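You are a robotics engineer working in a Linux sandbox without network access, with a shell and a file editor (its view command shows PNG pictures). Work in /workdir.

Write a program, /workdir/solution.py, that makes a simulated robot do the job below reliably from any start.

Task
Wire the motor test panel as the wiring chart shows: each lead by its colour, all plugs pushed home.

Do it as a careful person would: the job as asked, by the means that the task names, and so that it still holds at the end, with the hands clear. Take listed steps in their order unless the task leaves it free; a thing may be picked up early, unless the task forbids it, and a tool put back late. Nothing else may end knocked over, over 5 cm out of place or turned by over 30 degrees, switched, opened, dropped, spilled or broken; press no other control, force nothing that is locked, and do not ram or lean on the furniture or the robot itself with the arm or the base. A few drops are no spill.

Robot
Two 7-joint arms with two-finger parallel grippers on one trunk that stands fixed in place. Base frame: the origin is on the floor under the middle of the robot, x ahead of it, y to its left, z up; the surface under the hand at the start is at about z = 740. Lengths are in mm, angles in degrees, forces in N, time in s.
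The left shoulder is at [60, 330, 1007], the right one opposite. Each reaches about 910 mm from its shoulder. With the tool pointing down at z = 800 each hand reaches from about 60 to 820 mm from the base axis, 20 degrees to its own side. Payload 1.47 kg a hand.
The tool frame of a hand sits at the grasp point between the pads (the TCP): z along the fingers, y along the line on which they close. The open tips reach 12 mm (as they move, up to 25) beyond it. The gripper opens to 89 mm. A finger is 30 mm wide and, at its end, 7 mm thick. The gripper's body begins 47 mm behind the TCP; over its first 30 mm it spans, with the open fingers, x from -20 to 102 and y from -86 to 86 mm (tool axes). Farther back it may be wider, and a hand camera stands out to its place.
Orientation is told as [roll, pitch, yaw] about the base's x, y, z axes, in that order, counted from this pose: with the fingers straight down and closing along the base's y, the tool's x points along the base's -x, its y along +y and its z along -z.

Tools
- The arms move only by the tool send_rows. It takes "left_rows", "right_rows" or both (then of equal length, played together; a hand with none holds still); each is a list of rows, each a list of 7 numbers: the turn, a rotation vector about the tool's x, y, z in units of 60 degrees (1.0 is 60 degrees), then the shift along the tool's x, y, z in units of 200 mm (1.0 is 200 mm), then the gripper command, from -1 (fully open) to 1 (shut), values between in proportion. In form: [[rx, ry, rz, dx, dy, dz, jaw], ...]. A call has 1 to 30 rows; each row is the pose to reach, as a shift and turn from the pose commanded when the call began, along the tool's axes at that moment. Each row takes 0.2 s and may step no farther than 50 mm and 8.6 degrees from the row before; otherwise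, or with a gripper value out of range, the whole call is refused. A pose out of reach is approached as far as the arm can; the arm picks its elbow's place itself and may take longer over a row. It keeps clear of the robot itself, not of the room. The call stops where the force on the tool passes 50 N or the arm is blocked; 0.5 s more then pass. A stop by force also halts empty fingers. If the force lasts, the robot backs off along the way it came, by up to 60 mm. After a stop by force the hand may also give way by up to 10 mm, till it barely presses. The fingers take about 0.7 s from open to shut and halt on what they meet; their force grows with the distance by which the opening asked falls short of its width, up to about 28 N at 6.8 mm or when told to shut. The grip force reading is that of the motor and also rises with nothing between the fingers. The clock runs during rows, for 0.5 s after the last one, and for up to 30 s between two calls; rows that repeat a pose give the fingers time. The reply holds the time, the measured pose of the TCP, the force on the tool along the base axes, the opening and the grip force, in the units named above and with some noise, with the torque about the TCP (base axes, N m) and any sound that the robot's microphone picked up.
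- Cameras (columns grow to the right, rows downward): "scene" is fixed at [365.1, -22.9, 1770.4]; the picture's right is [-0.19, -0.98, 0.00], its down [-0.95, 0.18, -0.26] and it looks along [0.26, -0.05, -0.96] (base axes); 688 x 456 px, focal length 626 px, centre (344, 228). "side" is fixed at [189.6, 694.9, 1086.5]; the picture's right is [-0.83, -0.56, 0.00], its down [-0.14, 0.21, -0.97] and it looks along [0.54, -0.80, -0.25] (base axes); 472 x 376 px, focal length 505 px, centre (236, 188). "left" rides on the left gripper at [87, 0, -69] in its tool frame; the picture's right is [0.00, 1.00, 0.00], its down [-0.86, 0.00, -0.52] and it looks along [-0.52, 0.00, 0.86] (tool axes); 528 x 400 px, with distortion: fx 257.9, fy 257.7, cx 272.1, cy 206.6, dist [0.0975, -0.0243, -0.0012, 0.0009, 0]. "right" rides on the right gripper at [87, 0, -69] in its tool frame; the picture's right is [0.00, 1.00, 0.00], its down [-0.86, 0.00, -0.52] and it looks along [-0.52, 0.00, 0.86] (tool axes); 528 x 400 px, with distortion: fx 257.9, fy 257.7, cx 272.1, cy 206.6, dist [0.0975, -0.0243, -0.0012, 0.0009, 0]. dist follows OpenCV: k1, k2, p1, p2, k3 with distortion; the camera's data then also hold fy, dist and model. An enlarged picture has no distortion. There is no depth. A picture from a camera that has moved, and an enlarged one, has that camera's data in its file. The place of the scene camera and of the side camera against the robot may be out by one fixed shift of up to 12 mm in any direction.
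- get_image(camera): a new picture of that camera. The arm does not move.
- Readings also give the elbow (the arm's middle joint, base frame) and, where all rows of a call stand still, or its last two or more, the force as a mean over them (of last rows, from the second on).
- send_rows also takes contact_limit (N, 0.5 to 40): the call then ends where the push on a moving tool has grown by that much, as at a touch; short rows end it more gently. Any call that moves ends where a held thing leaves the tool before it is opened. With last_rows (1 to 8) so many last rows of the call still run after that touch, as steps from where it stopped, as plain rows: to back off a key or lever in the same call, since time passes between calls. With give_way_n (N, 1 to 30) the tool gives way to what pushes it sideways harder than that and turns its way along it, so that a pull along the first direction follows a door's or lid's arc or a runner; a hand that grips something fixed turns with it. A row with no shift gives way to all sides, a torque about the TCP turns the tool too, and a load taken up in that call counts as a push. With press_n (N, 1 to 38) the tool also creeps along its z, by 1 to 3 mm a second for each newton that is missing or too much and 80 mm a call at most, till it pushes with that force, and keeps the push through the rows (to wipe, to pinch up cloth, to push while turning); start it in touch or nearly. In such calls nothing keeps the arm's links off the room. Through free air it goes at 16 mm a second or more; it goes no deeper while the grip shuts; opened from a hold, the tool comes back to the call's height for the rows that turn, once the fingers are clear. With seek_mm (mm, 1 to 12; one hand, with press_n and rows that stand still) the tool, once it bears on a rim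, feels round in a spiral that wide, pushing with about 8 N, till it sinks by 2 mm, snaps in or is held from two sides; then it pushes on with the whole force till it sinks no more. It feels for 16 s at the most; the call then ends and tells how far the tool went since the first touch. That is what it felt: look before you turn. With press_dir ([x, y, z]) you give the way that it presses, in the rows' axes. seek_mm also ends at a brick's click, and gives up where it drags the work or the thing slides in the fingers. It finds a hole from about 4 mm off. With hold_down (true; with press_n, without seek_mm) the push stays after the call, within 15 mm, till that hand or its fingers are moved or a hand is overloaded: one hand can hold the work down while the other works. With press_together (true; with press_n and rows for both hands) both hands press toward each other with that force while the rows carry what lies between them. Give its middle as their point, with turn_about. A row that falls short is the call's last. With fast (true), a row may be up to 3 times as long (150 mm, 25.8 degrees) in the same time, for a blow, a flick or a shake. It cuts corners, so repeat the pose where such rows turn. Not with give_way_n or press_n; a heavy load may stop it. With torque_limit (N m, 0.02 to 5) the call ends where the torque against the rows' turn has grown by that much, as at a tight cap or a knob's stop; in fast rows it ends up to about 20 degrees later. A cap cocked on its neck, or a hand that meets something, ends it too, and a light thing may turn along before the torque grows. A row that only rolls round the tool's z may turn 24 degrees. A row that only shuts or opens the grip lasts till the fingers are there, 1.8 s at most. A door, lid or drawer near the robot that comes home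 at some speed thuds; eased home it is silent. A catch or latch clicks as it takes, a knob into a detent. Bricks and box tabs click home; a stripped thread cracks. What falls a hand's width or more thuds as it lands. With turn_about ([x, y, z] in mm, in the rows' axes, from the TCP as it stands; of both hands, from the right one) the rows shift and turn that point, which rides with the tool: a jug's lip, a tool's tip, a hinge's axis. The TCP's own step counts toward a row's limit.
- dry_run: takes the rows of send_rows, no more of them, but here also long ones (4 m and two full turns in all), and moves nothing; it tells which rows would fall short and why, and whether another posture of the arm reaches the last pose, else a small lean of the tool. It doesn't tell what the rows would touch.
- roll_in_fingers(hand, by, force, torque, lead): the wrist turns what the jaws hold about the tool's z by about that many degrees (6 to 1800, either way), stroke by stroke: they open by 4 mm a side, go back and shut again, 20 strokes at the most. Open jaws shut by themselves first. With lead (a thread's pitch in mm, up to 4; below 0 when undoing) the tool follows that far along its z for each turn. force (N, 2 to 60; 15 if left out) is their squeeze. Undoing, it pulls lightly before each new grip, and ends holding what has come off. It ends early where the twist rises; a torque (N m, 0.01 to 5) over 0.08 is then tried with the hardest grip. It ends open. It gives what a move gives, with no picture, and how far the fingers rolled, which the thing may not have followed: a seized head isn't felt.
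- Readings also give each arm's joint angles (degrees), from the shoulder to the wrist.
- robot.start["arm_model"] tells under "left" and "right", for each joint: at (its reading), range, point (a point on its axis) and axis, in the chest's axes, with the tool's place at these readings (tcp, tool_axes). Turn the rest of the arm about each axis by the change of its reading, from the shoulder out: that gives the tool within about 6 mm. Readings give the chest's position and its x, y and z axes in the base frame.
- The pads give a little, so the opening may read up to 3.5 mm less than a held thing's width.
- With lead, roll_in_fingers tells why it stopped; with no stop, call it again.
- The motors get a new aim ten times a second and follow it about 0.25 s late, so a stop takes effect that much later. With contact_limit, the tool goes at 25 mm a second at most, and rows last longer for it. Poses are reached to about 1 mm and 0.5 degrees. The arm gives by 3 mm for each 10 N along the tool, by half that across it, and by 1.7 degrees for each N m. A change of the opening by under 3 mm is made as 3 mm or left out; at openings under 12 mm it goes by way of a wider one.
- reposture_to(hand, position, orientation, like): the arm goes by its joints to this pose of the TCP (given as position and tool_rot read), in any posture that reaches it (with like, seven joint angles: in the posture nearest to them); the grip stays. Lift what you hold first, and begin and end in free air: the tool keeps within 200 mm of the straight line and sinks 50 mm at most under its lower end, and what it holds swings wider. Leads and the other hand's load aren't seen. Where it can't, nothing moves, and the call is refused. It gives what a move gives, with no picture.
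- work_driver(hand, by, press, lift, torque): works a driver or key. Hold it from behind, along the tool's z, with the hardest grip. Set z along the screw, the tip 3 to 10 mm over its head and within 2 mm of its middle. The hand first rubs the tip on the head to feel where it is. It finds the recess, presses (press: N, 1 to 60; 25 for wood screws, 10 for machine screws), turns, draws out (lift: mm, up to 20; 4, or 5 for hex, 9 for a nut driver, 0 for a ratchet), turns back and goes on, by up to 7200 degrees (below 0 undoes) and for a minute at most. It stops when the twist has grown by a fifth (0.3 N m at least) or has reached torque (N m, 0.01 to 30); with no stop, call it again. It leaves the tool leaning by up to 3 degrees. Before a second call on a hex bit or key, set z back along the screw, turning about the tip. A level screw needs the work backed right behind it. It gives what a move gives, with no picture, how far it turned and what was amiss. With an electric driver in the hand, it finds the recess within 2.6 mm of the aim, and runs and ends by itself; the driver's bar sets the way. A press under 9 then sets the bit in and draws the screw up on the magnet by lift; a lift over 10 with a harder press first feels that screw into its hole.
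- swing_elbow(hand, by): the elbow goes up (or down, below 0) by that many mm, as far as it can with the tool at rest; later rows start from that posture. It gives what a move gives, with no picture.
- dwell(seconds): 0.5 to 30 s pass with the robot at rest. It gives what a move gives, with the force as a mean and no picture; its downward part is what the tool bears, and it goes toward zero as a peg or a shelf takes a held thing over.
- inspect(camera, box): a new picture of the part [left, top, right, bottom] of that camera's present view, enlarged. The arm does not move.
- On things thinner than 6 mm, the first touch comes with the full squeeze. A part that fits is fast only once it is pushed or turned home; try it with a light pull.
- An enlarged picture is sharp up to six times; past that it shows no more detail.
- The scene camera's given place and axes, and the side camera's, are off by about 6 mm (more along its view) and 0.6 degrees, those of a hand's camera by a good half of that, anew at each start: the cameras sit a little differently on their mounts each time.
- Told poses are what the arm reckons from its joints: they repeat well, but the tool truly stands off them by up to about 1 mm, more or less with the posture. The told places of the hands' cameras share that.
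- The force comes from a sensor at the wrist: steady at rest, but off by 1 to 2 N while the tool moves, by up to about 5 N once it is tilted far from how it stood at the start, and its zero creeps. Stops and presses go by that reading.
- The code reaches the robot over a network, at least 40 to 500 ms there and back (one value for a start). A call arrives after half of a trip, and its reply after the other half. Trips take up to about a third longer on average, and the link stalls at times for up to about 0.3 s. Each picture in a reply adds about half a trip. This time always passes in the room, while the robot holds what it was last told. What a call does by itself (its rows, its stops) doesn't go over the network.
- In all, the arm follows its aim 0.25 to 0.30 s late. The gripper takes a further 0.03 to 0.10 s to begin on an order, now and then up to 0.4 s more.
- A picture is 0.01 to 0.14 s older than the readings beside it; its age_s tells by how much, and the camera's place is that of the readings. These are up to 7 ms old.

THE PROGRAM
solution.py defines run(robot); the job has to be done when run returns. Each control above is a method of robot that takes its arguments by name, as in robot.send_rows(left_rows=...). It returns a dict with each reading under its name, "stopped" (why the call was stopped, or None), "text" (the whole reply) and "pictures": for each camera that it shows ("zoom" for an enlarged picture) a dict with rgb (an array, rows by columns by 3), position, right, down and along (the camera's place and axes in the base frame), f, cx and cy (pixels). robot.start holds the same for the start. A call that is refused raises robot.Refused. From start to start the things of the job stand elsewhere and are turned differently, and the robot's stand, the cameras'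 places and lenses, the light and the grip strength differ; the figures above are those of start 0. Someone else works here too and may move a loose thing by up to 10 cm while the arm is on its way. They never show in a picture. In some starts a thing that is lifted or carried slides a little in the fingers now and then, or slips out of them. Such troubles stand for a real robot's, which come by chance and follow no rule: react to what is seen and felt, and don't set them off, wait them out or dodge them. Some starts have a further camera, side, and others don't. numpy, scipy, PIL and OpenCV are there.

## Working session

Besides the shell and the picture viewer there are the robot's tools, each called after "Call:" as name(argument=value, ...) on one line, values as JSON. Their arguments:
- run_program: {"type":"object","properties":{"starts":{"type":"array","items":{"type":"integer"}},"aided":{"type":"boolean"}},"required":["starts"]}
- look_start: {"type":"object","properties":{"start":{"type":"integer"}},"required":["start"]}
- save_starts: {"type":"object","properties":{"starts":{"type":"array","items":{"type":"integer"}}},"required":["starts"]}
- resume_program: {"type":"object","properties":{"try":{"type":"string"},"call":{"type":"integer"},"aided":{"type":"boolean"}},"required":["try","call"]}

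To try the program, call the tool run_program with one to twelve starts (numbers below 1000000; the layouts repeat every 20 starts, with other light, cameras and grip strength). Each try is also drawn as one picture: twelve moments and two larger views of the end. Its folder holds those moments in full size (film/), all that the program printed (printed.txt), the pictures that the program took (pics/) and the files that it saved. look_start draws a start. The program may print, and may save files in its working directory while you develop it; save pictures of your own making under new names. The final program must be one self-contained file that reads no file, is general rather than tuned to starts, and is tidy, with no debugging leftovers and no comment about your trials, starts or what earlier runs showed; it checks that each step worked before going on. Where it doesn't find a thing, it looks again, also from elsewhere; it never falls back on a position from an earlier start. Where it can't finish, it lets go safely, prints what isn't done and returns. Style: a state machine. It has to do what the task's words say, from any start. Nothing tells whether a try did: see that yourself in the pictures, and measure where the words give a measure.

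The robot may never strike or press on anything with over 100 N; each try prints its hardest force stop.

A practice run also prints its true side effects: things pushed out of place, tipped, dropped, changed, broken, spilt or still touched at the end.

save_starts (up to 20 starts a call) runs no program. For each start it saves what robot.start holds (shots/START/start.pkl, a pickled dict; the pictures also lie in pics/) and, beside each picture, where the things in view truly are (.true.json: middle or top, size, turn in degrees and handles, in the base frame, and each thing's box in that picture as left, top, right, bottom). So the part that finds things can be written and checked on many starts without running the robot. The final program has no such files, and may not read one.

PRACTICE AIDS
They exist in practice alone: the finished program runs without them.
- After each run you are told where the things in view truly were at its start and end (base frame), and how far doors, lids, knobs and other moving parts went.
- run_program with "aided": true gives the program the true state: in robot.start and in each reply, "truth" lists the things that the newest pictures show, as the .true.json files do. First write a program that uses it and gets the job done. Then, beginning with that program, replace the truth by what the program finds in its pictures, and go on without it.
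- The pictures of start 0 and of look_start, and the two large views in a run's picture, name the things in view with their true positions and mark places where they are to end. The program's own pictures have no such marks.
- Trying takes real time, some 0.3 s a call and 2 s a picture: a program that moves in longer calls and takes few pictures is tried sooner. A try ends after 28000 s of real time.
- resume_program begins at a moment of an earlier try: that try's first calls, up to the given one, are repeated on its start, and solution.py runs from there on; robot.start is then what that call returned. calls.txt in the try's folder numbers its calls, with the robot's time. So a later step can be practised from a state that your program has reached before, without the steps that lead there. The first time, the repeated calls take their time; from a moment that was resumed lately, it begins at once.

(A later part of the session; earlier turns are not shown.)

```bash
cd /workdir && cat src/h_job.py
```

```text
# ---------------------------------------------------------------- the job

class State(Enum):
    SURVEY = auto()
    LOOK_ROUND = auto()
    CHOOSE = auto()
    FIND = auto()
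    PLAN = auto()
    TAKE = auto()
    FREE = auto()
    LAY = auto()
    CARRY = auto()
    ENTER = auto()
    PUSH = auto()
    SEAT = auto()
    PULL = auto()
    RELEASE = auto()
    PUT_BACK = auto()
    LET_GO = auto()
    CHECK = auto()
    RETAKE = auto()
    FINISH = auto()
    DONE = auto()


LOOKOUTS = [(-100, -250), (-100, 250), (-190, 0), (70, -330), (70, 330), (-10, 0),
            (-200, -380), (-200, 380)]
PROBES = [(0, 0), (2.6, 0), (-2.6, 0), (5.2, 0), (-5.2, 0), (1.3, 2), (-1.3, -2), (-1.3, 2),
          (1.3, -2), (3.9, 2), (-3.9, -2), (3.9, -2), (-3.9, 2)]
PANEL_SEEN, PLUG_SEEN = 0.3, 0.55
SHOULDER = BODY_END - PIN_END + 0.7  # the pads' height on a plug that is home
TRIES, ROUNDS = 8, 3  # how often a plug is tried in a row, and how many such rounds it gets
PRESSES, ERRANDS = 3, 80  # how often a seated plug is pressed again; the most errands in all


@dataclass(eq=False)
class Lead:
    """What is known of a lead, and how it has gone with it."""
    colour: str
    whereabouts: np.ndarray = None  # where a loose plug of it was last seen or expected
    tries: int = 0  # since a plug of it last went in
    snags: int = 0
    restarts: int = 0
    misses: list = field(default_factory=list)  # the places and grasps that failed


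class Job:
    """The state machine: each state is a method that gives the next state."""

    def __init__(self, robot):
        self.link = Link(robot)
        self.arms = [Arm(self.link, "left"), Arm(self.link, "right")]
        self.arms[0].other, self.arms[1].other = self.arms[::-1]
        self.eyes = {arm: Eye(arm) for arm in self.arms}
        self.random = np.random.default_rng(2)
        self.pictures = list(robot.start["pictures"].values())
        self.panel = self.room = None
        self.leads = [Lead(colour) for colour in WIRING]
        self.filled = set()  # the sockets with a plug in them
        self.unsure = set()  # those of them whose plug isn't known to be home
        self.snapped = set()  # those in which a plug was heard to snap home
        self.presses = dict.fromkeys(SOCKETS, 0)
        self.errands, self.checked, self.doubt, self.popped = 0, False, False, False
        self.overviews, self.plugs, self.targets = [], [], []
        self.lead = self.socket = self.arm = self.course = self.hold = self.way_back = None
        self.hole = self.hover = self.idle_force = self.body_grip = None
        self.pulls, self.restarting = 0, False

    def run(self, state=State.SURVEY):
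        while state is not State.DONE:
            dev_state(self, state)  # DEV
            try:
                state = getattr(self, state.name.lower())()
            except Exception as fault:
                dev_fault()  # DEV
                print(f"{state.name} failed: {fault!r}")
                state = self.after_fault(state)

    def after_fault(self, state):
        """The state that ends a failed one safely."""
        self.doubt = True
        if state is State.FINISH:
            return State.DONE
        if state in (State.SURVEY, State.LOOK_ROUND):
            return State.LOOK_ROUND
        if state in (State.CHOOSE, State.FIND, State.PLAN, State.CHECK, State.LET_GO):
            return State.CHOOSE
        return State.LET_GO

    # Helpers: what is known

    def settle_on(self, panel):
        self.panel, self.room = panel, Room(panel, sorted(self.filled))
        for arm in self.arms:
            arm.room, arm.chain.wall = self.room, panel.to_base([0, RIGHT_WALL, 0])[1]

    def mark(self, socket, filled, home=True):
        """Note whether a plug stands in a socket, and whether it is known to be home."""
        (self.filled.add if filled else self.filled.discard)(socket)
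        (self.unsure.add if filled and not home else self.unsure.discard)(socket)
        self.settle_on(self.panel)

    def open_sockets(self, lead):
        return [name for name in WIRING[lead.colour] if name not in self.filled]

    def anchor(self):
        """Where the cord of the present lead is held by its other plug, if that is in."""
        for name in WIRING[self.lead.colour]:
            if name in self.filled:
                return self.panel.socket(name) + UP * (PLUG_END - PIN_END)
        return None

    def miss(self):
        """Note that the planned grasp has failed on the plug where it lay."""
        if self.course:
            self.lead.misses.append((self.course.plug.middle, self.course.grasp))

    def misses_near(self, plug, reach):
        return [grasp for at, grasp in self.lead.misses if np.linalg.norm(at - plug.middle) < reach]

    def grasps_for(self, plug):
        """The grasps that suit a plug and haven't failed on it where it lies.

        Each failure makes the plug dearer, and by turns the narrow or the wide opening cheaper."""
        failed = [(grasp.angle, grasp.station) for grasp in self.misses_near(plug, 12)]
        grasps = [replace(grasp, cost=grasp.cost + 2.5 * len(failed)
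                          + 2 * (len(failed) % 2) * (grasp.gap == OPEN_GAP))
                  for grasp in LEANING * (-30 < plug.pitch < 20) + FROM_ABOVE + BY_END
                  if (grasp.angle, grasp.station) not in failed]
        return sorted(grasps, key=lambda grasp: grasp.cost)

    # Helpers: looking

    def use(self, arm):
        """Let one arm work while the other stands aside."""
        arm.other.park(self.room)
        self.arm = arm
        return self.eyes[arm]

    def arms_near(self, point):
        return self.arms if point[1] > 0 else self.arms[::-1]

    def wide_view(self, arm, spot, distance, **ways):
        """A wide view of a spot by that arm's camera, or None."""
        eye = self.use(arm)
        if not arm.look_at(self.room, spot, distance, **ways):
            return None
        if arm.gap < 80:
            arm.set_gap(FULL_GAP)
        return eye.overview()

    def look_over(self, spot):
        """A wide view of the bench about a spot, or None."""
        for arm in self.arms_near(spot):
            view = self.wide_view(arm, spot, 345, slants=(0, 12, 25))
            if view:
                return view
        return None

    def look_twice(self, guess, roll):
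        """Two enlarged pictures of a plug; between them the hand rolls about the plug's axis."""
        arm, eye = self.arm, self.eyes[self.arm]
        views = [eye.shoot(guess.surround(24))]
        p, R = arm.pose
        for share in (1, -1, 0.6, -0.6):
            spin = turn(share * roll * unit(guess.axis * [1, 1, 0]))
            place, axes = guess.middle + spin @ (p - guess.middle), spin @ R
            if self.room.ball_room(place[None], axes[None], arm.hand())[0] > 10 \
                    and len(arm.foresee([place], [axes])):
                arm.move(place, axes, contact_limit=5)
                views.append(eye.shoot(guess.surround(24)))
                arm.move(p, R, contact_limit=5, rest=0)
                break
        return views

    def bedded(self, plug):
        return plug.bedded(self.panel.top_at(plug.at(PIN_END + 5)))

    def examine(self, guess):
        """A closer look at a spotted plug from where the arm stands."""
        guess = rest_on_panel(guess, self.panel)
        view = self.eyes[self.arm].shoot(guess.surround(22))
        if self.anchor() is None and self.room.distance(guess.at([0, MIDDLE, PLUG_END])).min() > 10:
            return self.bedded(fit_lying(guess, [view], 3, 3, 1))
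        plug = fit_lying(guess, [view], 3, 10, 4)
        if plug.score < PLUG_SEEN - 0.12:
            return plug
        return self.bedded(fit_lying(plug, self.look_twice(plug, 14), 2, 14, 10))

    def loose_plugs(self, view):
        """The loose plugs of the present colour in a wide view."""
        plugs, wanted = [], len(self.open_sockets(self.lead))
        for guess in spot_plugs(view, self.lead.colour, self.panel.bench + BODY_R, 6):
            if len(plugs) == wanted or guess.score < 0.35:
                break
            plug = self.examine(guess)
            note(f"   spot {guess.score:.2f} fit {plug.score:.2f}", dev_plug(self, plug))  # DEV
            if plug.score > PLUG_SEEN and \
                    all(np.linalg.norm(plug.middle - other.middle) > 8 for other in plugs):
                plugs.append(plug)
        return plugs

    # Helpers: holding and carrying

    def holding(self):
        return self.arm.jaw > 0.9 and 9.5 < self.arm.gap < 14.5

    def feel_ground(self, grasp, plug):
        """Touch the surface beside a plug with the pads; gives the plug, set to what was felt."""
        arm = self.arm
        p, R = grasp.pose(plug)
        corner = p + R @ REAR_CORNER
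        top = max(self.panel.top_at(corner + side * R[:, 1]) for side in (-16, 16))
        if corner[2] - top < 10:
            touched = not arm.move(p - UP * (corner[2] - top + 3.5), R, step=1.2,
                                   contact_limit=3, rest=0)
            p, R = arm.pose
            felt = (p + R @ REAR_CORNER)[2] + 0.2
            note(f"   ground: touched {touched} off {felt - top:.1f} nominal {corner[2] - top:.1f}")  # DEV
            if touched and abs(felt - top) < 2.2:
                plug = plug.bedded(felt)
            if touched:
                arm.shift(UP * max(0.8, grasp.pose(plug)[0][2] - p[2]))
                return plug
        arm.move(*grasp.pose(plug), step=1.2, contact_limit=3)
        return plug

    def grip(self, grasp, plug):
        """Go down on a plug from just above it and grip it; True if it is held."""
        arm = self.arm
        if grasp.leaning:
            plug = self.feel_ground(grasp, plug)
        elif not arm.move(*grasp.pose(plug), step=1.2, contact_limit=3, rest=0):
            arm.shift(UP * 0.5)
        short = arm.pose[0][2] - grasp.pose(plug)[0][2]
        note(f"   down: short {short:.1f} off {arm.pose[0] - grasp.pose(plug)[0]}")  # DEV
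        if short > (4.5 if grasp.leaning else 3.3):
            return False
        arm.set_gap(0)
        self.hold = Hold.of(plug, *arm.pose)
        self.hold.tip[1] = self.hold.axis[1] = 0
        note("   gap", arm.gap)  # DEV
        if grasp.by_end:
            return arm.gap > 1
        return 10.3 < arm.gap < (12.9 if grasp.leaning else 14) \
            and arm.shift(UP * LIFT, step=5, contact_limit=self.snag_limit()) \
            and self.holding() and self.see_hold() > 0.35

    def see_hold(self):
        """Measure how the plug sits in the hand, if it is clearly seen; gives how clearly."""
        p, R = self.arm.pose
        guess = self.hold.plug(self.lead.colour, p, R)
        view = self.eyes[self.arm].shoot(guess.surround(14))
        along, side = guess.axis, R[:, 1]
        across = np.cross(along, side)
        plug = fit_plug(guess, [view], [3 * along, side, 0.15 * across], [0.3 * side, across], 13)
        free = fit_plug(guess, [view], [5 * along, side, 3 * across], [9 * side, across], 13)
        h = Hold.of(free, p, R); note(f"   hold {plug.score:.2f} moved {(plug.tip - guess.tip) @ np.array([along, side, across]).T} free {free.score:.2f} {(free.tip - guess.tip) @ np.array([along, side, across]).T} a{np.degrees(np.arctan2(h.axis[0], h.axis[2])):.0f}", dev_plug(self, plug))  # DEV
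        if free.score > max(plug.score + 0.08, 0.65):
            plug = free
        if plug.score > 0.6:
            self.hold = Hold.of(plug, p, R)
        return plug.score

    def snag_limit(self):
        """The pull on the cord at which a carry is given up."""
        return min(7 + 2 * self.lead.snags, 11)

    def travel(self, way):
        """Carry the plug along a way, feeling for snags; True if it gets to the end."""
        arm, k, span = self.arm, 1, 4
        self.way_back = way.part([0])
        while k < len(way.places):
            part = way.part(slice(k, k + span))
            arm.line_up(self.room, part.places, part.axes, part.postures[-1])
            ahead = arm.foresee(part.places, part.axes)
            if len(ahead) == len(part.places) and np.abs(ahead[-1] - part.postures[-1]).max() < 0.5:
                free = arm.trace(part.places, part.axes, contact_limit=self.snag_limit())
            elif span > 1:
                note("   travel: shorter", k, span)  # DEV
                span //= 2
                continue
            else:
                note("   travel: by joints", k)  # DEV
                free = np.abs(part.postures[0] - arm.joints).max() < 0.9 \
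                    and arm.repose(part.postures[0], part.places[0], part.axes[0])
            left = np.linalg.norm(part.places - arm.pose[0], axis=1)
            self.way_back = way.part(np.arange(k + left.argmin(), -1, -1))
            if not free or left[-1] > 10 or not self.holding():
                note("   travel stopped", k, len(way.places), self.link.last["stopped"], arm.force, left, arm.gap); dev_look(self)  # DEV
                return False
            k, span = k + span, min(2 * span, 4)
        return True

    # Helpers: at the socket

    def tip(self):
        p, R = self.arm.pose
        return p + R @ self.hold.tip

    def put_tip(self, target):
        for _ in range(3):
            self.arm.shift(target - self.tip(), step=4)
            if np.linalg.norm(target - self.tip()) < 0.45:
                break

    def pressing(self):
        """The force on the hand since it last stood free."""
        if self.link.last["stopped"]:
            self.arm.shift(np.zeros(3))
        return self.arm.force - self.idle_force

    def unload(self):
        """Ease off till the hand hardly presses any more."""
        for _ in range(5):
            force = self.pressing()
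            if force[2] < 3:
                break
            self.arm.shift([*0.3 * force[:2], min(0.5 * force[2], 8)], step=6)

    def aim(self):
        """Measure plug and socket from one place, and stand the plug upright over the hole."""
        arm = self.arm
        self.see_hold()
        empty = [name for name in SOCKETS if name not in self.filled
                 and np.linalg.norm(SOCKETS[name] - SOCKETS[self.socket]) < 125]
        frame = np.array([self.panel.socket(name) for name in empty])[:, None] \
            + 16 * level(np.arange(0.0, 360.0, 90.0))
        self.hole, count = sight_socket(self.eyes[arm].shoot(frame), self.panel, self.socket, empty)
        note(f"   hole from {count}: {self.hole - self.panel.socket(self.socket)}")  # DEV
        R = self.hold.turned(arm.pose[1], -UP)
        return arm.move(self.hole + UP * 10 - R @ self.hold.tip, R, step=5, contact_limit=7)

    def feel_collar(self):
        """Find how high the pin stands by touching the collar beside the hole; True if felt."""
        arm, heights = self.arm, []
        for side in np.outer([4.5, -4.5], arm.pose[1][:, 1]):
            arm.shift(self.hole + side + UP * 8 - self.tip(), step=4)
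            touched = not arm.shift(-UP * 16, step=1.1, contact_limit=2.5)
< truncated lines 340-483 >
...lead.colour] if name in self.filled)
            self.restarting, lead.restarts = True, lead.restarts + 1
            return State.RETAKE
        return State.FIND

    def find(self):
        """Look for the lead's loose plugs, first where one was last seen."""
        spots = [self.panel.to_base([x, y, BENCH_TOP]) for x, y in LOOKOUTS]
        last = self.lead.whereabouts
        if last is not None:
            spots.sort(key=lambda spot: np.linalg.norm(spot - last))
            spots.insert(self.lead.tries % 3 == 0, np.array([*last[:2], self.panel.bench]))
        self.overviews = []
        for spot in spots:
            view = self.look_over(spot)
            self.overviews += [view] if view else []
            self.plugs = self.loose_plugs(view) if view else []
            if self.plugs:
                return State.PLAN
        note("   not found"); dev_look(self)  # DEV
        self.lead.tries += 2
        self.doubt = True
        return State.CHOOSE

    def targets_for(self, plug):
        """The ways to go on with the lead from that plug, best first."""
        lead, anchor = self.lead, self.anchor()
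        targets = [Target(name, anchor, cost=0 if anchor is not None else 12 - 6 * lead.snags)
                   for name in self.open_sockets(lead)]
        if anchor is None:
            targets += hoist_targets(self.arms, self.room, plug, clutter_map(self.overviews))
        for target in targets:
            target.cost += self.random.uniform(0, 2 * len(lead.misses))
        return sorted(targets, key=lambda target: target.cost)

    def plan(self):
        """Choose a plug, an arm and a grasp: straight to a socket, or to a better place."""
        clutter, self.targets = clutter_map(self.overviews), self.targets_for(self.plugs[0])
        self.course = plan_plug(self.arms, self.room, self.plugs, self.targets, clutter,
                                self.grasps_for)
        if not self.course or len(self.misses_near(self.course.plug, 30)) % 4 >= 2:
            self.course = cheapest(
                plan_freeing(self.arms, self.room, plug, self.anchor(), clutter,
                             [grasp for grasp in self.grasps_for(plug) if grasp.by_end])
                for plug in self.plugs) or self.course
        if not self.course:
            note("   no plan"); dev_look(self)  # DEV
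            self.lead.tries += 1
            return State.CHOOSE
        self.targets.sort(key=lambda target: target is not self.course.target)
        self.lead.whereabouts = self.course.plug.at(PLUG_END)
        c = self.course; t = c.target or Target("FREE"); note("   plan", c.arm.side, c.grasp, f"cost {c.way.cost:.1f} ({t.cost:.1f})", c.plug.middle, round(heading_of(c.plug.axis)), "->", c.place and ("LAY", c.place.middle, round(heading_of(c.place.axis))), t.socket, t.landing and (t.landing.middle, round(heading_of(t.landing.axis))))  # DEV
        return State.TAKE

    def take(self):
        """Go over the plug, look again, go down on it, grip it and lift it."""
        course = self.course
        arm, grasp, way = course.arm, course.grasp, course.way
        self.use(arm)
        arm.set_gap(OPEN_GAP if grasp.by_end else grasp.gap)
        if not arm.reach(self.room, way.postures[0], way.places[0], way.axes[0]):
            note("   no route")  # DEV
            self.miss()
            arm.park(self.room)
            return State.CHOOSE
        seen = fit_lying(course.plug, self.look_twice(course.plug, 22), 3, 9, 5)
        plug = self.bedded(seen)
        note(f"   refit {plug.score:.2f} moved {plug.middle - course.plug.middle} pitch {course.plug.pitch:.0f} {plug.pitch:.0f} bed {plug.middle[2] - seen.middle[2]:.1f} views {len(plug.views)}", dev_plug(self, plug))  # DEV
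        if plug.score < PLUG_SEEN - 0.1:
            if self.lead.tries > 1:
                self.miss()
            return State.CHOOSE
        if np.linalg.norm(plug.tip - course.plug.tip) > 15 or plug.axis @ course.plug.axis < 0.98 \
                or not grasp.fits(self.room, plug):
            self.lead.tries += 1
            self.plugs = [plug]
            return State.PLAN if self.lead.tries % TRIES else State.CHOOSE
        p, R = grasp.pose(plug)
        self.checked, self.pulls = False, 0
        if grasp.by_end:
            arm.set_gap(grasp.gap)
        if arm.move(p + UP * LIFT, R, contact_limit=5, rest=0) \
                and arm.move(p + UP * 7, R, contact_limit=4, step=4) and self.grip(grasp, plug):
            return State.FREE if grasp.by_end else State.LAY if course.place else State.CARRY
        dev_look(self)  # DEV
        self.miss()
        return State.LET_GO

    def free(self):
        """Move a plug that is pinched by one end to where it has more room, and set it down."""
        arm, course = self.arm, self.course
        self.miss()
        arm.shift(UP * 25, step=5, contact_limit=5)
        arm.shift(course.place.tip - course.plug.tip, step=5, contact_limit=5)
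        arm.shift(-UP * (arm.pose[0][2] - PAD_TIP - self.panel.bench - 3), step=3, contact_limit=3)
        dev_look(self)  # DEV
        return State.LET_GO

    def lay(self):
        """Lay the held plug at the chosen place, with its cord trailing."""
        arm, course = self.arm, self.course
        if not self.travel(course.way):
            return State.PUT_BACK
        p, R = laying_pose(course.grasp, self.hold, course.place)
        arm.move(p + UP * 7, R, step=5, contact_limit=5)
        return State.LET_GO

    def carry(self):
        """Swing the held plug upright and bring it over a socket."""
        arm = self.arm
        for target in self.targets:
            way = best_carry(arm, self.room, self.hold, *arm.pose, arm.joints[None], np.zeros(1),
                             target.goals(self.room, self.hold).within_reach(arm))
            note("   carry", way and f"cost {way.cost:.1f} to heading {heading_of(way.axes[-1][:, 0]):.0f} top {way.places[:, 2].max():.0f}")  # DEV
            if way:
                break
        else:
            self.miss()
            return State.LET_GO
        if not self.travel(way):
            return State.PUT_BACK
        if target.landing:
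            self.lead.whereabouts = landed(target.landing).middle
        self.socket, self.hover = target.socket, arm.pose[0]
        return State.ENTER

    def enter(self):
        """Feel the pin into the hole: where aimed, else at points round about."""
        arm = self.arm
        self.snapped.discard(self.socket)
        self.link.has_heard("snap")
        if self.aim() and self.feel_collar():
            self.stir(11 + 9 * self.pulls)
            ways = np.array([unit(arm.pose[1][:, 0] * [1, 1, 0]), arm.pose[1][:, 1]])
            for offset in PROBES @ ways:
                if self.holding() and self.probe(offset):
                    return State.PUSH
        note("   enter failed", arm.force, self.link.last["stopped"]); dev_look(self)  # DEV
        self.doubt |= not self.holding()
        arm.move(self.hover, step=5, contact_limit=7)
        return State.PUT_BACK

    def push(self):
        """Push the plug most of the way in, yielding sideways so that the pin doesn't jam."""
        for _ in range(25):
            force, depth = self.pressing(), self.hole[2] - self.tip()[2]
            if force[2] > 19 or depth > STARTED:
                break
            self.arm.shift([*0.35 * force[:2], -3])
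        note(f"   push {depth:.1f} F {force}")  # DEV
        self.unload()
        return State.SEAT

    def seat(self):
        """Take the plug by its neck and press on its shoulder, then see that it stays down."""
        arm = self.arm
        p, R = arm.pose
        self.body_grip = p - self.tip() * UP
        neck = self.tip() + UP * (BODY_END + 4.5)
        arm.set_gap(RELEASE_GAP)
        arm.move(neck - R @ FRONT_CORNER, step=5)
        for _ in range(4):
            arm.set_gap(0)
            note(f"   neck gap {arm.gap} at {self.proud():.1f} F {self.pressing()}")  # DEV
            if 4.5 < arm.gap < 10 or arm.gap < 2:
                break
            step = 4 if arm.gap > 10 else -3.5
            arm.set_gap(RELEASE_GAP)
            arm.shift(UP * step)
        if not 2 < arm.gap < 10:
            dev_look(self)  # DEV
            self.doubt = True
            return State.LET_GO
        lowest = self.proud()
        for _ in range(30):
            force, proud = self.pressing(), self.proud()
            if force[2] > (25 if proud < 1.2 else 36) or not -4 < proud < lowest + 3:
                break
            lowest = min(lowest, proud)
            arm.shift([*0.35 * force[:2], -3.5 if force[2] < 22 else -2.2], step=2)
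        self.unload()
        note(f"   seat: pressed {proud:.1f} F {force} eased {self.proud():.1f} gap {arm.gap}")  # DEV
        if self.link.has_heard("snap"):
            self.snapped.add(self.socket)
        proud = self.see_proud()
        home = self.socket in self.snapped and force[2] > 20 and proud < 1.8
        if not home and self.pulls < 3:
            self.body_grip += UP * (self.hole[2] - PIN_END + np.clip(proud, 0, 8))
            return State.PULL
        self.mark(self.socket, True, home)
        return State.RELEASE

    def pull(self):
        """Draw the plug out again: to clear its socket once more, or to lay its lead anew."""
        arm = self.arm
        self.pulls += 1
        self.mark(self.socket, False)
        arm.move(self.body_grip, step=4, contact_limit=5)
        arm.set_gap(0)
        for _ in range(30):
            force = self.pressing()
            note(f"   pull {self.tip()[2] - self.hole[2]:.1f} F {force} gap {arm.gap}")  # DEV
            if self.tip()[2] > self.hole[2] + 12 or not self.holding():
                break
            arm.shift([*0.35 * force[:2], 3.5])
        self.link.has_heard("pop")
        if not self.holding():
            arm.set_gap(RELEASE_GAP)
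            arm.move(self.body_grip, step=4, contact_limit=5)
            return State.SEAT
        arm.move(self.hover, step=5, contact_limit=7)
        if not self.restarting:
            self.lift_clear()
            return State.ENTER
        self.restarting, self.lead.snags, self.lead.misses = False, 0, []
        self.targets = self.targets_for(self.hold.plug(self.lead.colour, *arm.pose))
        return State.CARRY

    def release(self):
        """Draw the open hand back from the seated plug."""
        self.lead.tries, self.lead.misses = 0, []
        self.arm.withdraw()
        self.link.robot.get_image(camera="scene")  # DEV
        note("   released", dev_plug(self, Plug(self.lead.colour, self.hole - UP * PIN_END, -UP)))  # DEV
        return State.CHOOSE

    def put_back(self):
        """Carry the plug back the way it came."""
        self.miss()
        self.lead.snags += bool(self.link.last["stopped"])
        if self.holding() and self.way_back:
            self.travel(self.way_back)
        return State.LET_GO

    def let_go(self):
        """Set down whatever the hand holds, open it and draw back."""
        arm = self.arm
        if self.holding():
            drop = self.tip()[2] - self.panel.bench - BODY_R
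            if drop < 12 or arm.shift(-UP * (drop - 7), step=4, contact_limit=3):
                arm.shift(-UP * (self.tip()[2] - self.panel.bench - 3), step=1.5, contact_limit=2.5)
            note("   let go", dev_plug(self, self.hold.plug(self.lead.colour, *arm.pose)))  # DEV
        self.lead.whereabouts = arm.pose[0]
        arm.set_gap(OPEN_GAP)
        self.arm.withdraw()
        return State.CHOOSE

    def check(self):
        """Look at every socket from several sides: is its plug there, and is it home?"""
        popped, self.checked, self.doubt, self.popped = self.popped, True, False, False
        views = [self.wide_view(arm, self.panel.origin + UP * 10, 260,
                                headings=arm.sign * np.array(headings), slants=slants)
                 for arm in (self.arm, self.arm.other)
                 for headings, slants in (((150, 165), (55, 45)), ((95, 110, 125), (50, 40)))]
        views = [view for view in views if view]
        for lead in self.leads if len(views) > 1 else ():
            for name in WIRING[lead.colour]:
                proud, match = fit_standing(views, self.panel.socket(name), lead.colour)
                felt_home = name in self.filled - self.unsure
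                there = match + 0.07 * (felt_home and not popped) \
                    > (0.39 if lead.colour == "black" else 0.24)
                note(f"   check {lead.colour} {name} was {name in self.filled} proud {proud} match {match:.2f}", dev_plug(self, Plug(lead.colour, self.panel.socket(name) - UP * PIN_END, -UP)))  # DEV
                self.mark(name, there, home=felt_home and (proud < 2.4 or self.presses[name] > 1))
        return State.CHOOSE

    def retake(self):
        """Bring the open fingers round a plug that stands in its socket."""
        room = Room(self.panel, sorted(self.filled - {self.socket}))
        self.hole, self.way_back, self.pulls = self.panel.socket(self.socket), None, 0
        tip = self.hole + UP * (3 - PIN_END)
        for grasp in LEANING[:3]:
            self.hold = grasp.usual_hold()
            goals = Target(self.socket).goals(room, self.hold)
            beside = tip - goals.axes @ self.hold.tip - 50 * goals.axes[..., 2] + 55 * UP
            costs = goals.costs + self.random.uniform(0, self.presses[self.socket], len(beside))
            for arm in self.arms_near(self.hole) if len(beside) else ():
                self.use(arm)
                arm.set_gap(RELEASE_GAP)
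                if arm.go(self.room, beside, goals.axes, costs):
                    self.checked, self.idle_force, R = False, arm.force, arm.pose[1]
                    self.body_grip = tip - R @ self.hold.tip
                    self.hover = self.body_grip + UP * (HOVER + 30)
                    if arm.move(self.body_grip - 30 * R[:, 2], step=5, contact_limit=5) \
                            and arm.move(self.body_grip, step=3, contact_limit=5):
                        return State.PULL if self.restarting else State.SEAT
                    note("   retake blocked", arm.force); dev_look(self)  # DEV
                    self.arm.withdraw()
                    return State.CHOOSE
        note("   no retake")  # DEV
        return State.CHOOSE

    def finish(self):
        """Say what isn't done, and take the hands clear."""
        for lead in self.leads:
            for name in WIRING[lead.colour]:
                if name not in self.filled:
                    print(f"Not done: the {lead.colour} lead is not plugged into {name}.")
                elif name in self.unsure:
                    print(f"Not done: the {lead.colour} plug in {name} may not be home.")
        for arm in self.arms if self.room else ():
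            arm.park(self.room)
        dev_final(self)  # DEV
        return State.DONE


def run(robot):
    return dev_run(robot)  # DEV
    Job(robot).run()
```

```bash
cd /workdir && sed -n 330,490p src/h_job.py
```

```text
        note(f"   hole from {count}: {self.hole - self.panel.socket(self.socket)}")  # DEV
        R = self.hold.turned(arm.pose[1], -UP)
        return arm.move(self.hole + UP * 10 - R @ self.hold.tip, R, step=5, contact_limit=7)

    def feel_collar(self):
        """Find how high the pin stands by touching the collar beside the hole; True if felt."""
        arm, heights = self.arm, []
        for side in np.outer([4.5, -4.5], arm.pose[1][:, 1]):
            arm.shift(self.hole + side + UP * 8 - self.tip(), step=4)
            touched = not arm.shift(-UP * 16, step=1.1, contact_limit=2.5)
            height = self.tip()[2] - self.hole[2]
            note(f"   collar: touched {touched} at {height:.1f} abs {self.tip()[2]:.1f} F {arm.force}")  # DEV
            arm.shift(UP * (3 - min(height, 0)))
            if touched and abs(height) < 2:
                heights = [height]
                break
            heights += [height] * touched
        if heights:
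            height = min(heights)  # a cord on the collar makes it seem higher
            self.hole[2] += np.clip(height, -1, 1)
            self.hold.tip += self.hold.axis * (height - np.clip(height, -1, 1))
        return bool(heights)

    def stir(self, radius):
        """Sweep the pin round just over the collar, to push cords off it."""
        arm = self.arm
        self.put_tip(self.hole + UP * 1.0)
        p, R = arm.pose
        steps = np.arange(1, 28)
        ways = level(heading_of(R[:, 1]) + 30.0 * steps)
        radii = np.interp(steps, [0, 1, 14], [0, 3, radius])
        balls = np.vstack([finger_balls(HELD_GAP), body_balls(HELD_GAP), self.hold.balls()[1:]])
        for _ in range(12):
            places = p + ways * radii[:, None]
            radii[self.room.ball_room(places, np.tile(R, (27, 1, 1)), balls) < 1.5] *= 0.85
        free = arm.trace([*places, p], [R] * 28, contact_limit=5)
        note(f"   stir free {free} radii {radii[-12:].min():.0f}..{radii.max():.0f}")  # DEV

    def probe(self, offset):
        """Try the pin at an offset from the aim; True if it goes into the hole."""
        arm = self.arm
        self.put_tip(self.hole + offset + UP * 2)
        self.idle_force = arm.force
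        arm.shift(-UP * 5, step=1.25, contact_limit=4)
        for _ in range(8):
            force, sunk = self.pressing(), self.hole[2] - self.tip()[2]
            note(f"   probe {offset @ unit(arm.pose[1][:, 0] * [1, 1, 0]):.1f} {offset @ arm.pose[1][:, 1]:.1f}: at {self.tip() - self.hole} F {force}")  # DEV
            if sunk > 4.6:
                return True
            spare = (13 if sunk > 2.2 else 7) - force[2]
            if spare < 0:
                break
            arm.shift([*0.3 * force[:2], -np.clip(0.7 * spare + 1, 1, 3)], step=4)
        self.eyes[arm].shoot(self.hole + 14 * np.vstack([np.eye(3), -np.eye(3)]))  # DEV
        self.unload()
        arm.shift(UP * (self.hole[2] + 2 - self.tip()[2]))
        return False

    def proud(self):
        """How far the pads stand above the shoulder of a plug that is home."""
        p, R = self.arm.pose
        return (p + R @ FRONT_CORNER)[2] - self.hole[2] - SHOULDER

    def see_proud(self):
        """Open the fingers and see how proud the plug stands; failing that, go by the pads."""
        felt, plug = self.proud(), Plug(self.lead.colour, self.hole - UP * PIN_END, -UP)
        self.arm.set_gap(RELEASE_GAP)
        view = self.eyes[self.arm].shoot(plug.surround(8))
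        seen, match = fit_standing([view], self.hole, plug.colour)
        note(f"   proud felt {felt:.1f} seen {seen:.1f} match {match:.2f} snapped {self.socket in self.snapped}", dev_plug(self, plug))  # DEV
        return max(felt, seen - 1) if match > 0.3 else felt

    def lift_clear(self):
        """Lift the plug high and aside and bring it back, so that the cords fall anew."""
        arm, high = self.arm, self.hover + UP * 100
        for place in (high, high + 60 * level(self.random.uniform(0, 360)), high):
            if self.room.ball_room(place[None], arm.pose[1][None], arm.hand())[0] > 10:
                arm.move(place, step=5, contact_limit=3.5)
        arm.move(self.hover, step=5, contact_limit=7)

    # States

    def survey(self):
        """Find the panel, and with it how the hand cameras sit."""
        panel, match = find_panel([View(picture) for picture in self.pictures])
        if match < PANEL_SEEN:
            return State.LOOK_ROUND
        self.settle_on(panel)
        sightings = []
        corners = panel.to_base([[x, y, 0] for x in (-70, 70) for y in (-135, 135)])
        for arm in self.arms:
            eye = self.use(arm)
            for distance, headings, slants in ((310, (60, 90, 120), (0, 10, 25)),
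                                               (225, (150, 180, 210), (50, 40)),
                                               (270, (-120, -90, -60), (0, 10, 25)),
                                               (270, (0, 30, -30), (-25, -15))):
                if arm.look_at(self.room, panel.origin, distance,
                               arm.sign * np.array(headings), slants):
                    view = eye.shoot(corners)
                    found = find_collars(view, panel, SOCKETS, 20)
                    sightings += [(view, found)] * (len(found) > 3)
        if any(sum(view.side == arm.side for view, _ in sightings) < 2 for arm in self.arms):
            return State.LOOK_ROUND
        panel, mounts, misfit = adjust(panel, sightings)
        note("   panel", panel.pose, mounts, round(misfit, 2), [len(s[1]) for s in sightings])  # DEV
        if misfit > 1:
            return State.LOOK_ROUND
        self.settle_on(panel)
        for arm in self.arms:
            arm.mount = mounts[arm.side]
        views = [self.look_over(panel.to_base([*spot, BENCH_TOP])) for spot in LOOKOUTS[:2]]
        for lead in self.leads:
            plugs = [plug for view in views if view
                     for plug in spot_plugs(view, lead.colour, panel.bench + BODY_R, 1)
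                     if plug.score > 0.45]
            if plugs:
                lead.whereabouts = max(plugs, key=lambda plug: plug.score).at(PLUG_END)
        return State.CHOOSE

    def look_round(self):
        """Move the hands a little, and take new pictures to find the panel in."""
        self.errands += 1
        if self.errands > 4:
            return State.FINISH
        for arm in self.arms:
            arm.shift([-15, 25 * arm.sign, 25], -20 * arm.sign * UP, contact_limit=6)
        self.pictures = [self.link.robot.get_image(camera=name)["pictures"][name]
                         for name in self.link.robot.start["pictures"]]
        return State.SURVEY

    def choose(self):
        """Pick the next errand: check the panel, press a plug home, or go on with a lead."""
        self.errands += 1
        self.course, self.restarting = None, False
        leads = [lead for lead in self.leads
                 if self.open_sockets(lead) and lead.tries < TRIES * ROUNDS]
        pressable = [name for name in sorted(self.unsure) if self.presses[name] < PRESSES]
        if self.errands > ERRANDS:
            return State.FINISH
        self.popped |= self.link.has_heard("pop")
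        if not self.checked and (self.doubt or self.popped or not leads + pressable):
            return State.CHECK
        if pressable:
            self.socket = pressable[0]
            self.presses[self.socket] += 1
            self.lead = next(lead for lead in self.leads if self.socket in WIRING[lead.colour])
            return State.RETAKE
        if not leads:
            return State.FINISH
        self.lead = lead = min(leads, key=lambda lead: (
            lead.tries // TRIES, len(self.open_sockets(lead)), lead is not self.lead))
        lead.tries += 1
        if self.anchor() is not None and lead.tries > 5 * (lead.restarts + 1):
            self.socket = next(name for name in WIRING[lead.colour] if name in self.filled)
            self.restarting, lead.restarts = True, lead.restarts + 1
            return State.RETAKE
        return State.FIND

    def find(self):
        """Look for the lead's loose plugs, first where one was last seen."""
        spots = [self.panel.to_base([x, y, BENCH_TOP]) for x, y in LOOKOUTS]
```

```bash
cd /workdir && sed -n 205,250p src/b_motion.py; cat src/c_view.py src/d_panel.py src/e_survey.py
```

```text
    @property
    def gap(self):
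        return float(self.read("finger_gap"))

    @property
    def force(self):
        steady = f"{self.side}_mean force" in self.link.last
        return self.read("mean force" if steady else "ft_force")

    # Moves

    def shift(self, by, spin=(0, 0, 0), step=25.0, rest=2, **options):
        """Move the commanded pose by a shift and a turn (base axes); True if not stopped."""
        p, R = self.pose
        if self.room and np.linalg.norm(by) + 4 * np.linalg.norm(spin) > 25 \
                and not len(self.foresee([p + by], [turn(spin) @ R])):
            return False
        by, spin = R.T @ np.asarray(by, float), R.T @ np.asarray(spin, float)
        n = int(np.ceil(max(np.linalg.norm(by) / step, np.linalg.norm(spin) / 6, 1)))
        n = min(n, 30 - rest)
        rows = [floats([*spin * k / n / 60, *by * k / n / 200, self.jaw]) for k in range(1, n + 1)]
        reply = self.link.call("send_rows", **{f"{self.side}_rows": rows + rows[-1:] * rest},
                               **options)
        return not reply["stopped"]

    def move(self, p, R=None, **options):
        """Go straight to a pose; True if not stopped."""
        here, axes = self.pose
        spin = np.zeros(3) if R is None else \
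            Rotation.from_matrix(R @ axes.T).as_rotvec(degrees=True)
        return self.shift(p - here, spin, **options)

    def trace(self, places, axes, **options):
        """Go through some poses in one call; True if not stopped."""
        here, start = self.pose
        rows, p, R = [], here, start
        for goal, goal_axes in zip(places, axes):
            spin = Rotation.from_matrix(goal_axes @ R.T).as_rotvec(degrees=True)
            n = int(np.ceil(max(np.linalg.norm(goal - p) / 40, np.linalg.norm(spin) / 8, 1)))
            for share in np.arange(1, n + 1) / n:
                turned = Rotation.from_matrix(start.T @ turn(spin * share) @ R)
                rows.append(floats([*turned.as_rotvec(degrees=True) / 60,
                                    *(p + (goal - p) * share - here) @ start / 200, self.jaw]))
            p, R = goal, goal_axes
        reply = self.link.call("send_rows", **{f"{self.side}_rows": rows[:30]}, **options)
# ---------------------------------------------------------------- cameras

class View:
    """A picture with its camera's place."""

    def __init__(self, picture, mount=None):
        self.rgb = picture.get("rgb")
        self.told_place = np.array(picture["position"], float)
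        self.told_axes = np.column_stack([picture[k] for k in ("right", "down", "along")])
        self.focal = np.array([picture["f"], picture.get("fy", picture["f"])])
        self.centre = np.array([picture["cx"], picture["cy"]]) - 0.5
        self.radial = picture["dist"][:2] if "dist" in picture else (0.0, 0.0)
        self.remount(np.zeros(6) if mount is None else mount)

    def remount(self, mount):
        self.place = self.told_place + self.told_axes @ mount[:3]
        self.axes = self.told_axes @ turn(mount[3:])

    def project(self, points):
        own = (np.asarray(points, float) - self.place) @ self.axes
        flat = own[..., :2] / np.maximum(own[..., 2:], 1.0)
        r2 = np.minimum((flat ** 2).sum(-1, keepdims=True), 2.5)
        return flat * (1 + self.radial[0] * r2 + self.radial[1] * r2 ** 2) * self.focal + self.centre

    def sees(self, points, border=0):
        uv = self.project(points)
        return ((uv >= border) & (uv <= np.array(self.rgb.shape[1::-1]) - 1 - border)).all(-1)

    def sample(self, image, points):
        """An image of this view at some points (an array of rows by columns by 3)."""
        uv = np.clip(self.project(points), -9, 9999).astype(np.float32)
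        return cv2.remap(image, uv[..., 0], uv[..., 1], cv2.INTER_LINEAR)


def plane_grid(centre, half, step):
    """Level points about a centre; the rows go along x and the columns along y."""
    xs, ys = (np.arange(-h, h + step / 2, step) for h in np.broadcast_to(half, 2))
    return centre + np.stack(np.broadcast_arrays(xs[:, None], ys[None], 0.0), -1)


class Eye:
    """The camera on a hand."""

    def __init__(self, arm):
        self.arm, self.link = arm, arm.link
        picture = self.link.robot.get_image(camera=arm.side)["pictures"][arm.side]
        self.size = np.array(picture["rgb"].shape[1::-1], float)
        self.lens = View(picture)
        p, R = arm.pose
        self.offset, self.attitude = R.T @ (self.lens.told_place - p), R.T @ self.lens.told_axes

    def crop(self, low, high):
        box = [int(round(v)) for v in (*low, *high)]
        reply = self.link.robot.inspect(camera=self.arm.side, box=box)
        view = View(reply["pictures"]["zoom"], self.arm.mount)
        view.side = self.arm.side
        return view

    def shoot(self, points, zoom=6.0):
        """An enlarged picture that holds these points."""
        p, R = self.arm.pose
        self.lens.told_place, self.lens.told_axes = p + R @ self.offset, R @ self.attitude
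        self.lens.remount(self.arm.mount)
        uv = np.clip(self.lens.project(np.reshape(points, (-1, 3))), 0, self.size)
        half = self.size * np.clip((np.ptp(uv, axis=0) / self.size).max(), 1 / zoom, 1) / 2
        middle = np.clip((uv.min(0) + uv.max(0)) / 2, half, self.size - half)
        return self.crop(middle - half, middle + half)

    def overview(self):
        """The whole view at twice the sharpness, pieced together from its quarters."""
        quarter, size = self.size * 0.54, (2 * self.size).astype(int)
        focal, centre = 2.08 * self.lens.focal[0], 2 * self.lens.centre
        canvas = np.zeros((size[1], size[0], 3), np.uint8)
        for corner in ((0, 0), (1, 0), (0, 1), (1, 1)):
            low = (self.size - quarter) * corner
            view = self.crop(low, low + quarter)
            scale = focal / view.focal[0]
            warp = np.column_stack([np.eye(2) * scale, centre - scale * view.centre])
            cv2.warpAffine(view.rgb, warp, canvas.shape[1::-1], canvas,
                           borderMode=cv2.BORDER_TRANSPARENT)
        view.rgb, view.focal, view.centre = canvas, np.full(2, focal), centre
        return view


def panel_pattern(step, yaw):
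    """Two kernels that answer to the panel's white faces and to its red collars."""
    own = plane_grid(np.zeros(3), (160, 180), step) @ turn([0, 0, yaw])
    edge = np.min([np.abs(own[..., :2] - at).max(-1) for at in MODULES.values()], 0)
    red = np.min([np.linalg.norm(own - at, axis=-1)
                  for name, at in SOCKETS.items() if name.endswith("OUT")], 0)

    def kernel(inside, around):
        return (inside / inside.sum() - around / around.sum()).astype(np.float32)

    return (kernel(edge < MODULE_HALF - 3, (edge > MODULE_HALF) & (edge < MODULE_HALF + 9)),
            kernel(red < COLLAR_R, (red > COLLAR_R + 3) & (red < COLLAR_R + 9)))


def find_panel(views, bench=740.0):
    """Roughly where the panel stands, from the best of some views, and how well it matched."""
    step, z = 3.0, bench - BENCH_TOP
    grid = plane_grid(np.array([570.0, 0.0, z - COLLAR_H]), (390, 540), step)
    maps = []
    for view in views:
        rgb = view.sample(cv2.GaussianBlur(view.rgb, (0, 0), 0.7), grid).astype(np.float32) + 8
        white = np.minimum(rgb.min(-1) / np.percentile(view.rgb.min(-1), 98), 1)
        red = np.clip(np.log(rgb[..., 0] / rgb[..., 1:].max(-1)) / 0.5 - 0.3, 0, 1)
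        maps.append((white.astype(np.float32), red))
    best, pose = 0.0, None
    for yaw in np.arange(-30.0, 31.0, 3.0):
        kernels = panel_pattern(step, yaw)
        for pair in maps:
            faces, collars = (np.maximum(cv2.filter2D(m, -1, k, borderType=cv2.BORDER_CONSTANT), 0)
                              for m, k in zip(pair, kernels))
            score = np.sqrt(faces * collars)
            at = np.unravel_index(score.argmax(), score.shape)
            if score[at] > best:
                best, pose = float(score[at]), (*grid[at][:2], z, yaw)
    return (Panel(*pose) if pose else None), best


def collar_outline(view, green, at):
    """The middle of the collar near a point, from its outline on the white face, or None."""
    rays = level(np.arange(0.0, 360.0, 12.0))
    slant = (at - view.place)[:2] / (view.place[2] - at[2])
    radius = COLLAR_R + np.abs(rays[:, :2] @ slant) * COLLAR_H / 2
    across = np.linspace(-2.4, 2.4, 25)
    basis = np.column_stack([rays[:, :2], np.ones(len(rays))])
    for _ in range(4):
        points = at + rays[:, None] * (radius[:, None] + across)[..., None]
        if not view.sees(points, 1).all():
            return None
        shade = view.sample(green, points)
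        dark, light = np.median(shade[:, :3]), np.median(shade[:, -3:])
        if light < 1.35 * dark + 10:
            return None
        inside = np.clip(((light + dark) / 2 - shade) / (0.4 * (light - dark)) + 0.5, 0, 1)
        edge = inside.mean(1) * 5.0 - 2.5
        good = np.abs(edge - np.median(edge)) < 2.5
        for limit in (0.8, 0.45):
            fit = np.linalg.lstsq(basis[good], edge[good], rcond=None)[0]
            good = np.abs(edge - basis @ fit) < limit
            if good.sum() < 8:
                return None
        at = at + [fit[0], fit[1], 0]
    return at if good.mean() > 0.8 and abs(fit[2]) < 1.0 else None


def find_collars(view, panel, names, reach):
    """The pixels of those sockets' collars that a view shows within reach of their places."""
    step = 1.0
    middles = {name: panel.socket(name) - UP * COLLAR_H / 2 for name in names}
    middles = {name: at for name, at in middles.items() if view.sees(at)}
    green = view.rgb[..., 1].astype(np.float32)
    r = np.linalg.norm(plane_grid(np.zeros(3), 11, step), axis=-1)
    disc, ring = (r > 3) & (r < COLLAR_R - 0.5), (r > COLLAR_R + 1) & (r < 11)
    kernel = (ring / ring.sum() - disc / disc.sum()).astype(np.float32)
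    answers = {}
    for name, at in middles.items():
        patch = np.log(view.sample(green, plane_grid(at, reach + 11, step)) + 15)
        answers[name] = np.clip(cv2.filter2D(patch, -1, kernel)[11:-11, 11:-11], 0, 1.2)
    if not answers:
        return {}
    shifts = plane_grid(np.zeros(3), reach, step)
    common = shifts.reshape(-1, 3)[sum(answers.values()).argmax()]
    near = np.linalg.norm(shifts - common, axis=-1) < 6
    found = {}
    for name, answer in answers.items():
        at = collar_outline(view, green, middles[name] + shifts[near][answer[near].argmax()])
        if at is not None:
            found[name] = view.project(at)
    return found


def adjust(panel, sightings):
    """Fit the panel's pose and the hand cameras' mounts to the collars seen in many views.

    Gives the panel, the mounts and the typical misfit in mm."""
    sides = ("left", "right")
    spread = np.concatenate([[30, 30, 10, 5], np.tile([3, 3, 3, 0.4, 0.4, 0.4], 2)])
    first = np.concatenate([panel.pose, np.zeros(12)])

    def misfits(x):
        guess, errors = Panel(*x[:4]), []
        for view, found in sightings:
            view.remount(x[4:].reshape(2, 6)[sides.index(view.side)])
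            at = np.array([guess.socket(name) for name in found]) - UP * COLLAR_H / 2
            scale = np.linalg.norm(at - view.place, axis=1, keepdims=True) / view.focal
            errors.append(((view.project(at) - list(found.values())) * scale).ravel())
        return np.concatenate(errors)

    x = least_squares(lambda x: np.concatenate([misfits(x) / 0.7, (x - first) / spread]),
                      first, loss="soft_l1", f_scale=2.0, x_scale=spread).x
    return Panel(*x[:4]), dict(zip(sides, x[4:].reshape(2, 6))), np.median(np.abs(misfits(x)))


def sight_socket(view, panel, name, empty):
    """Where a socket is as this view has it, from the empty sockets' collars; and how many."""
    found = find_collars(view, panel, empty, 7)
    socket, spread = panel.socket(name), np.array([1.5, 1.5, 1.2, 0.3, 0.3, 0.3])
    if not found:
        return socket, 0
    arms = np.array([panel.socket(other) for other in found]) - UP * COLLAR_H / 2 - socket
    scale = np.linalg.norm(socket + arms - view.place, axis=1, keepdims=True) / view.focal

    def misfits(x):
        seen = view.project(socket + x[:3] + arms @ turn(x[3:]).T) - list(found.values())
        return np.concatenate([(seen * scale).ravel() / 0.12, x / spread])

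    x = least_squares(misfits, np.zeros(6), loss="soft_l1", f_scale=1.5, x_scale=spread).x
    return socket + x[:3], len(found)
```

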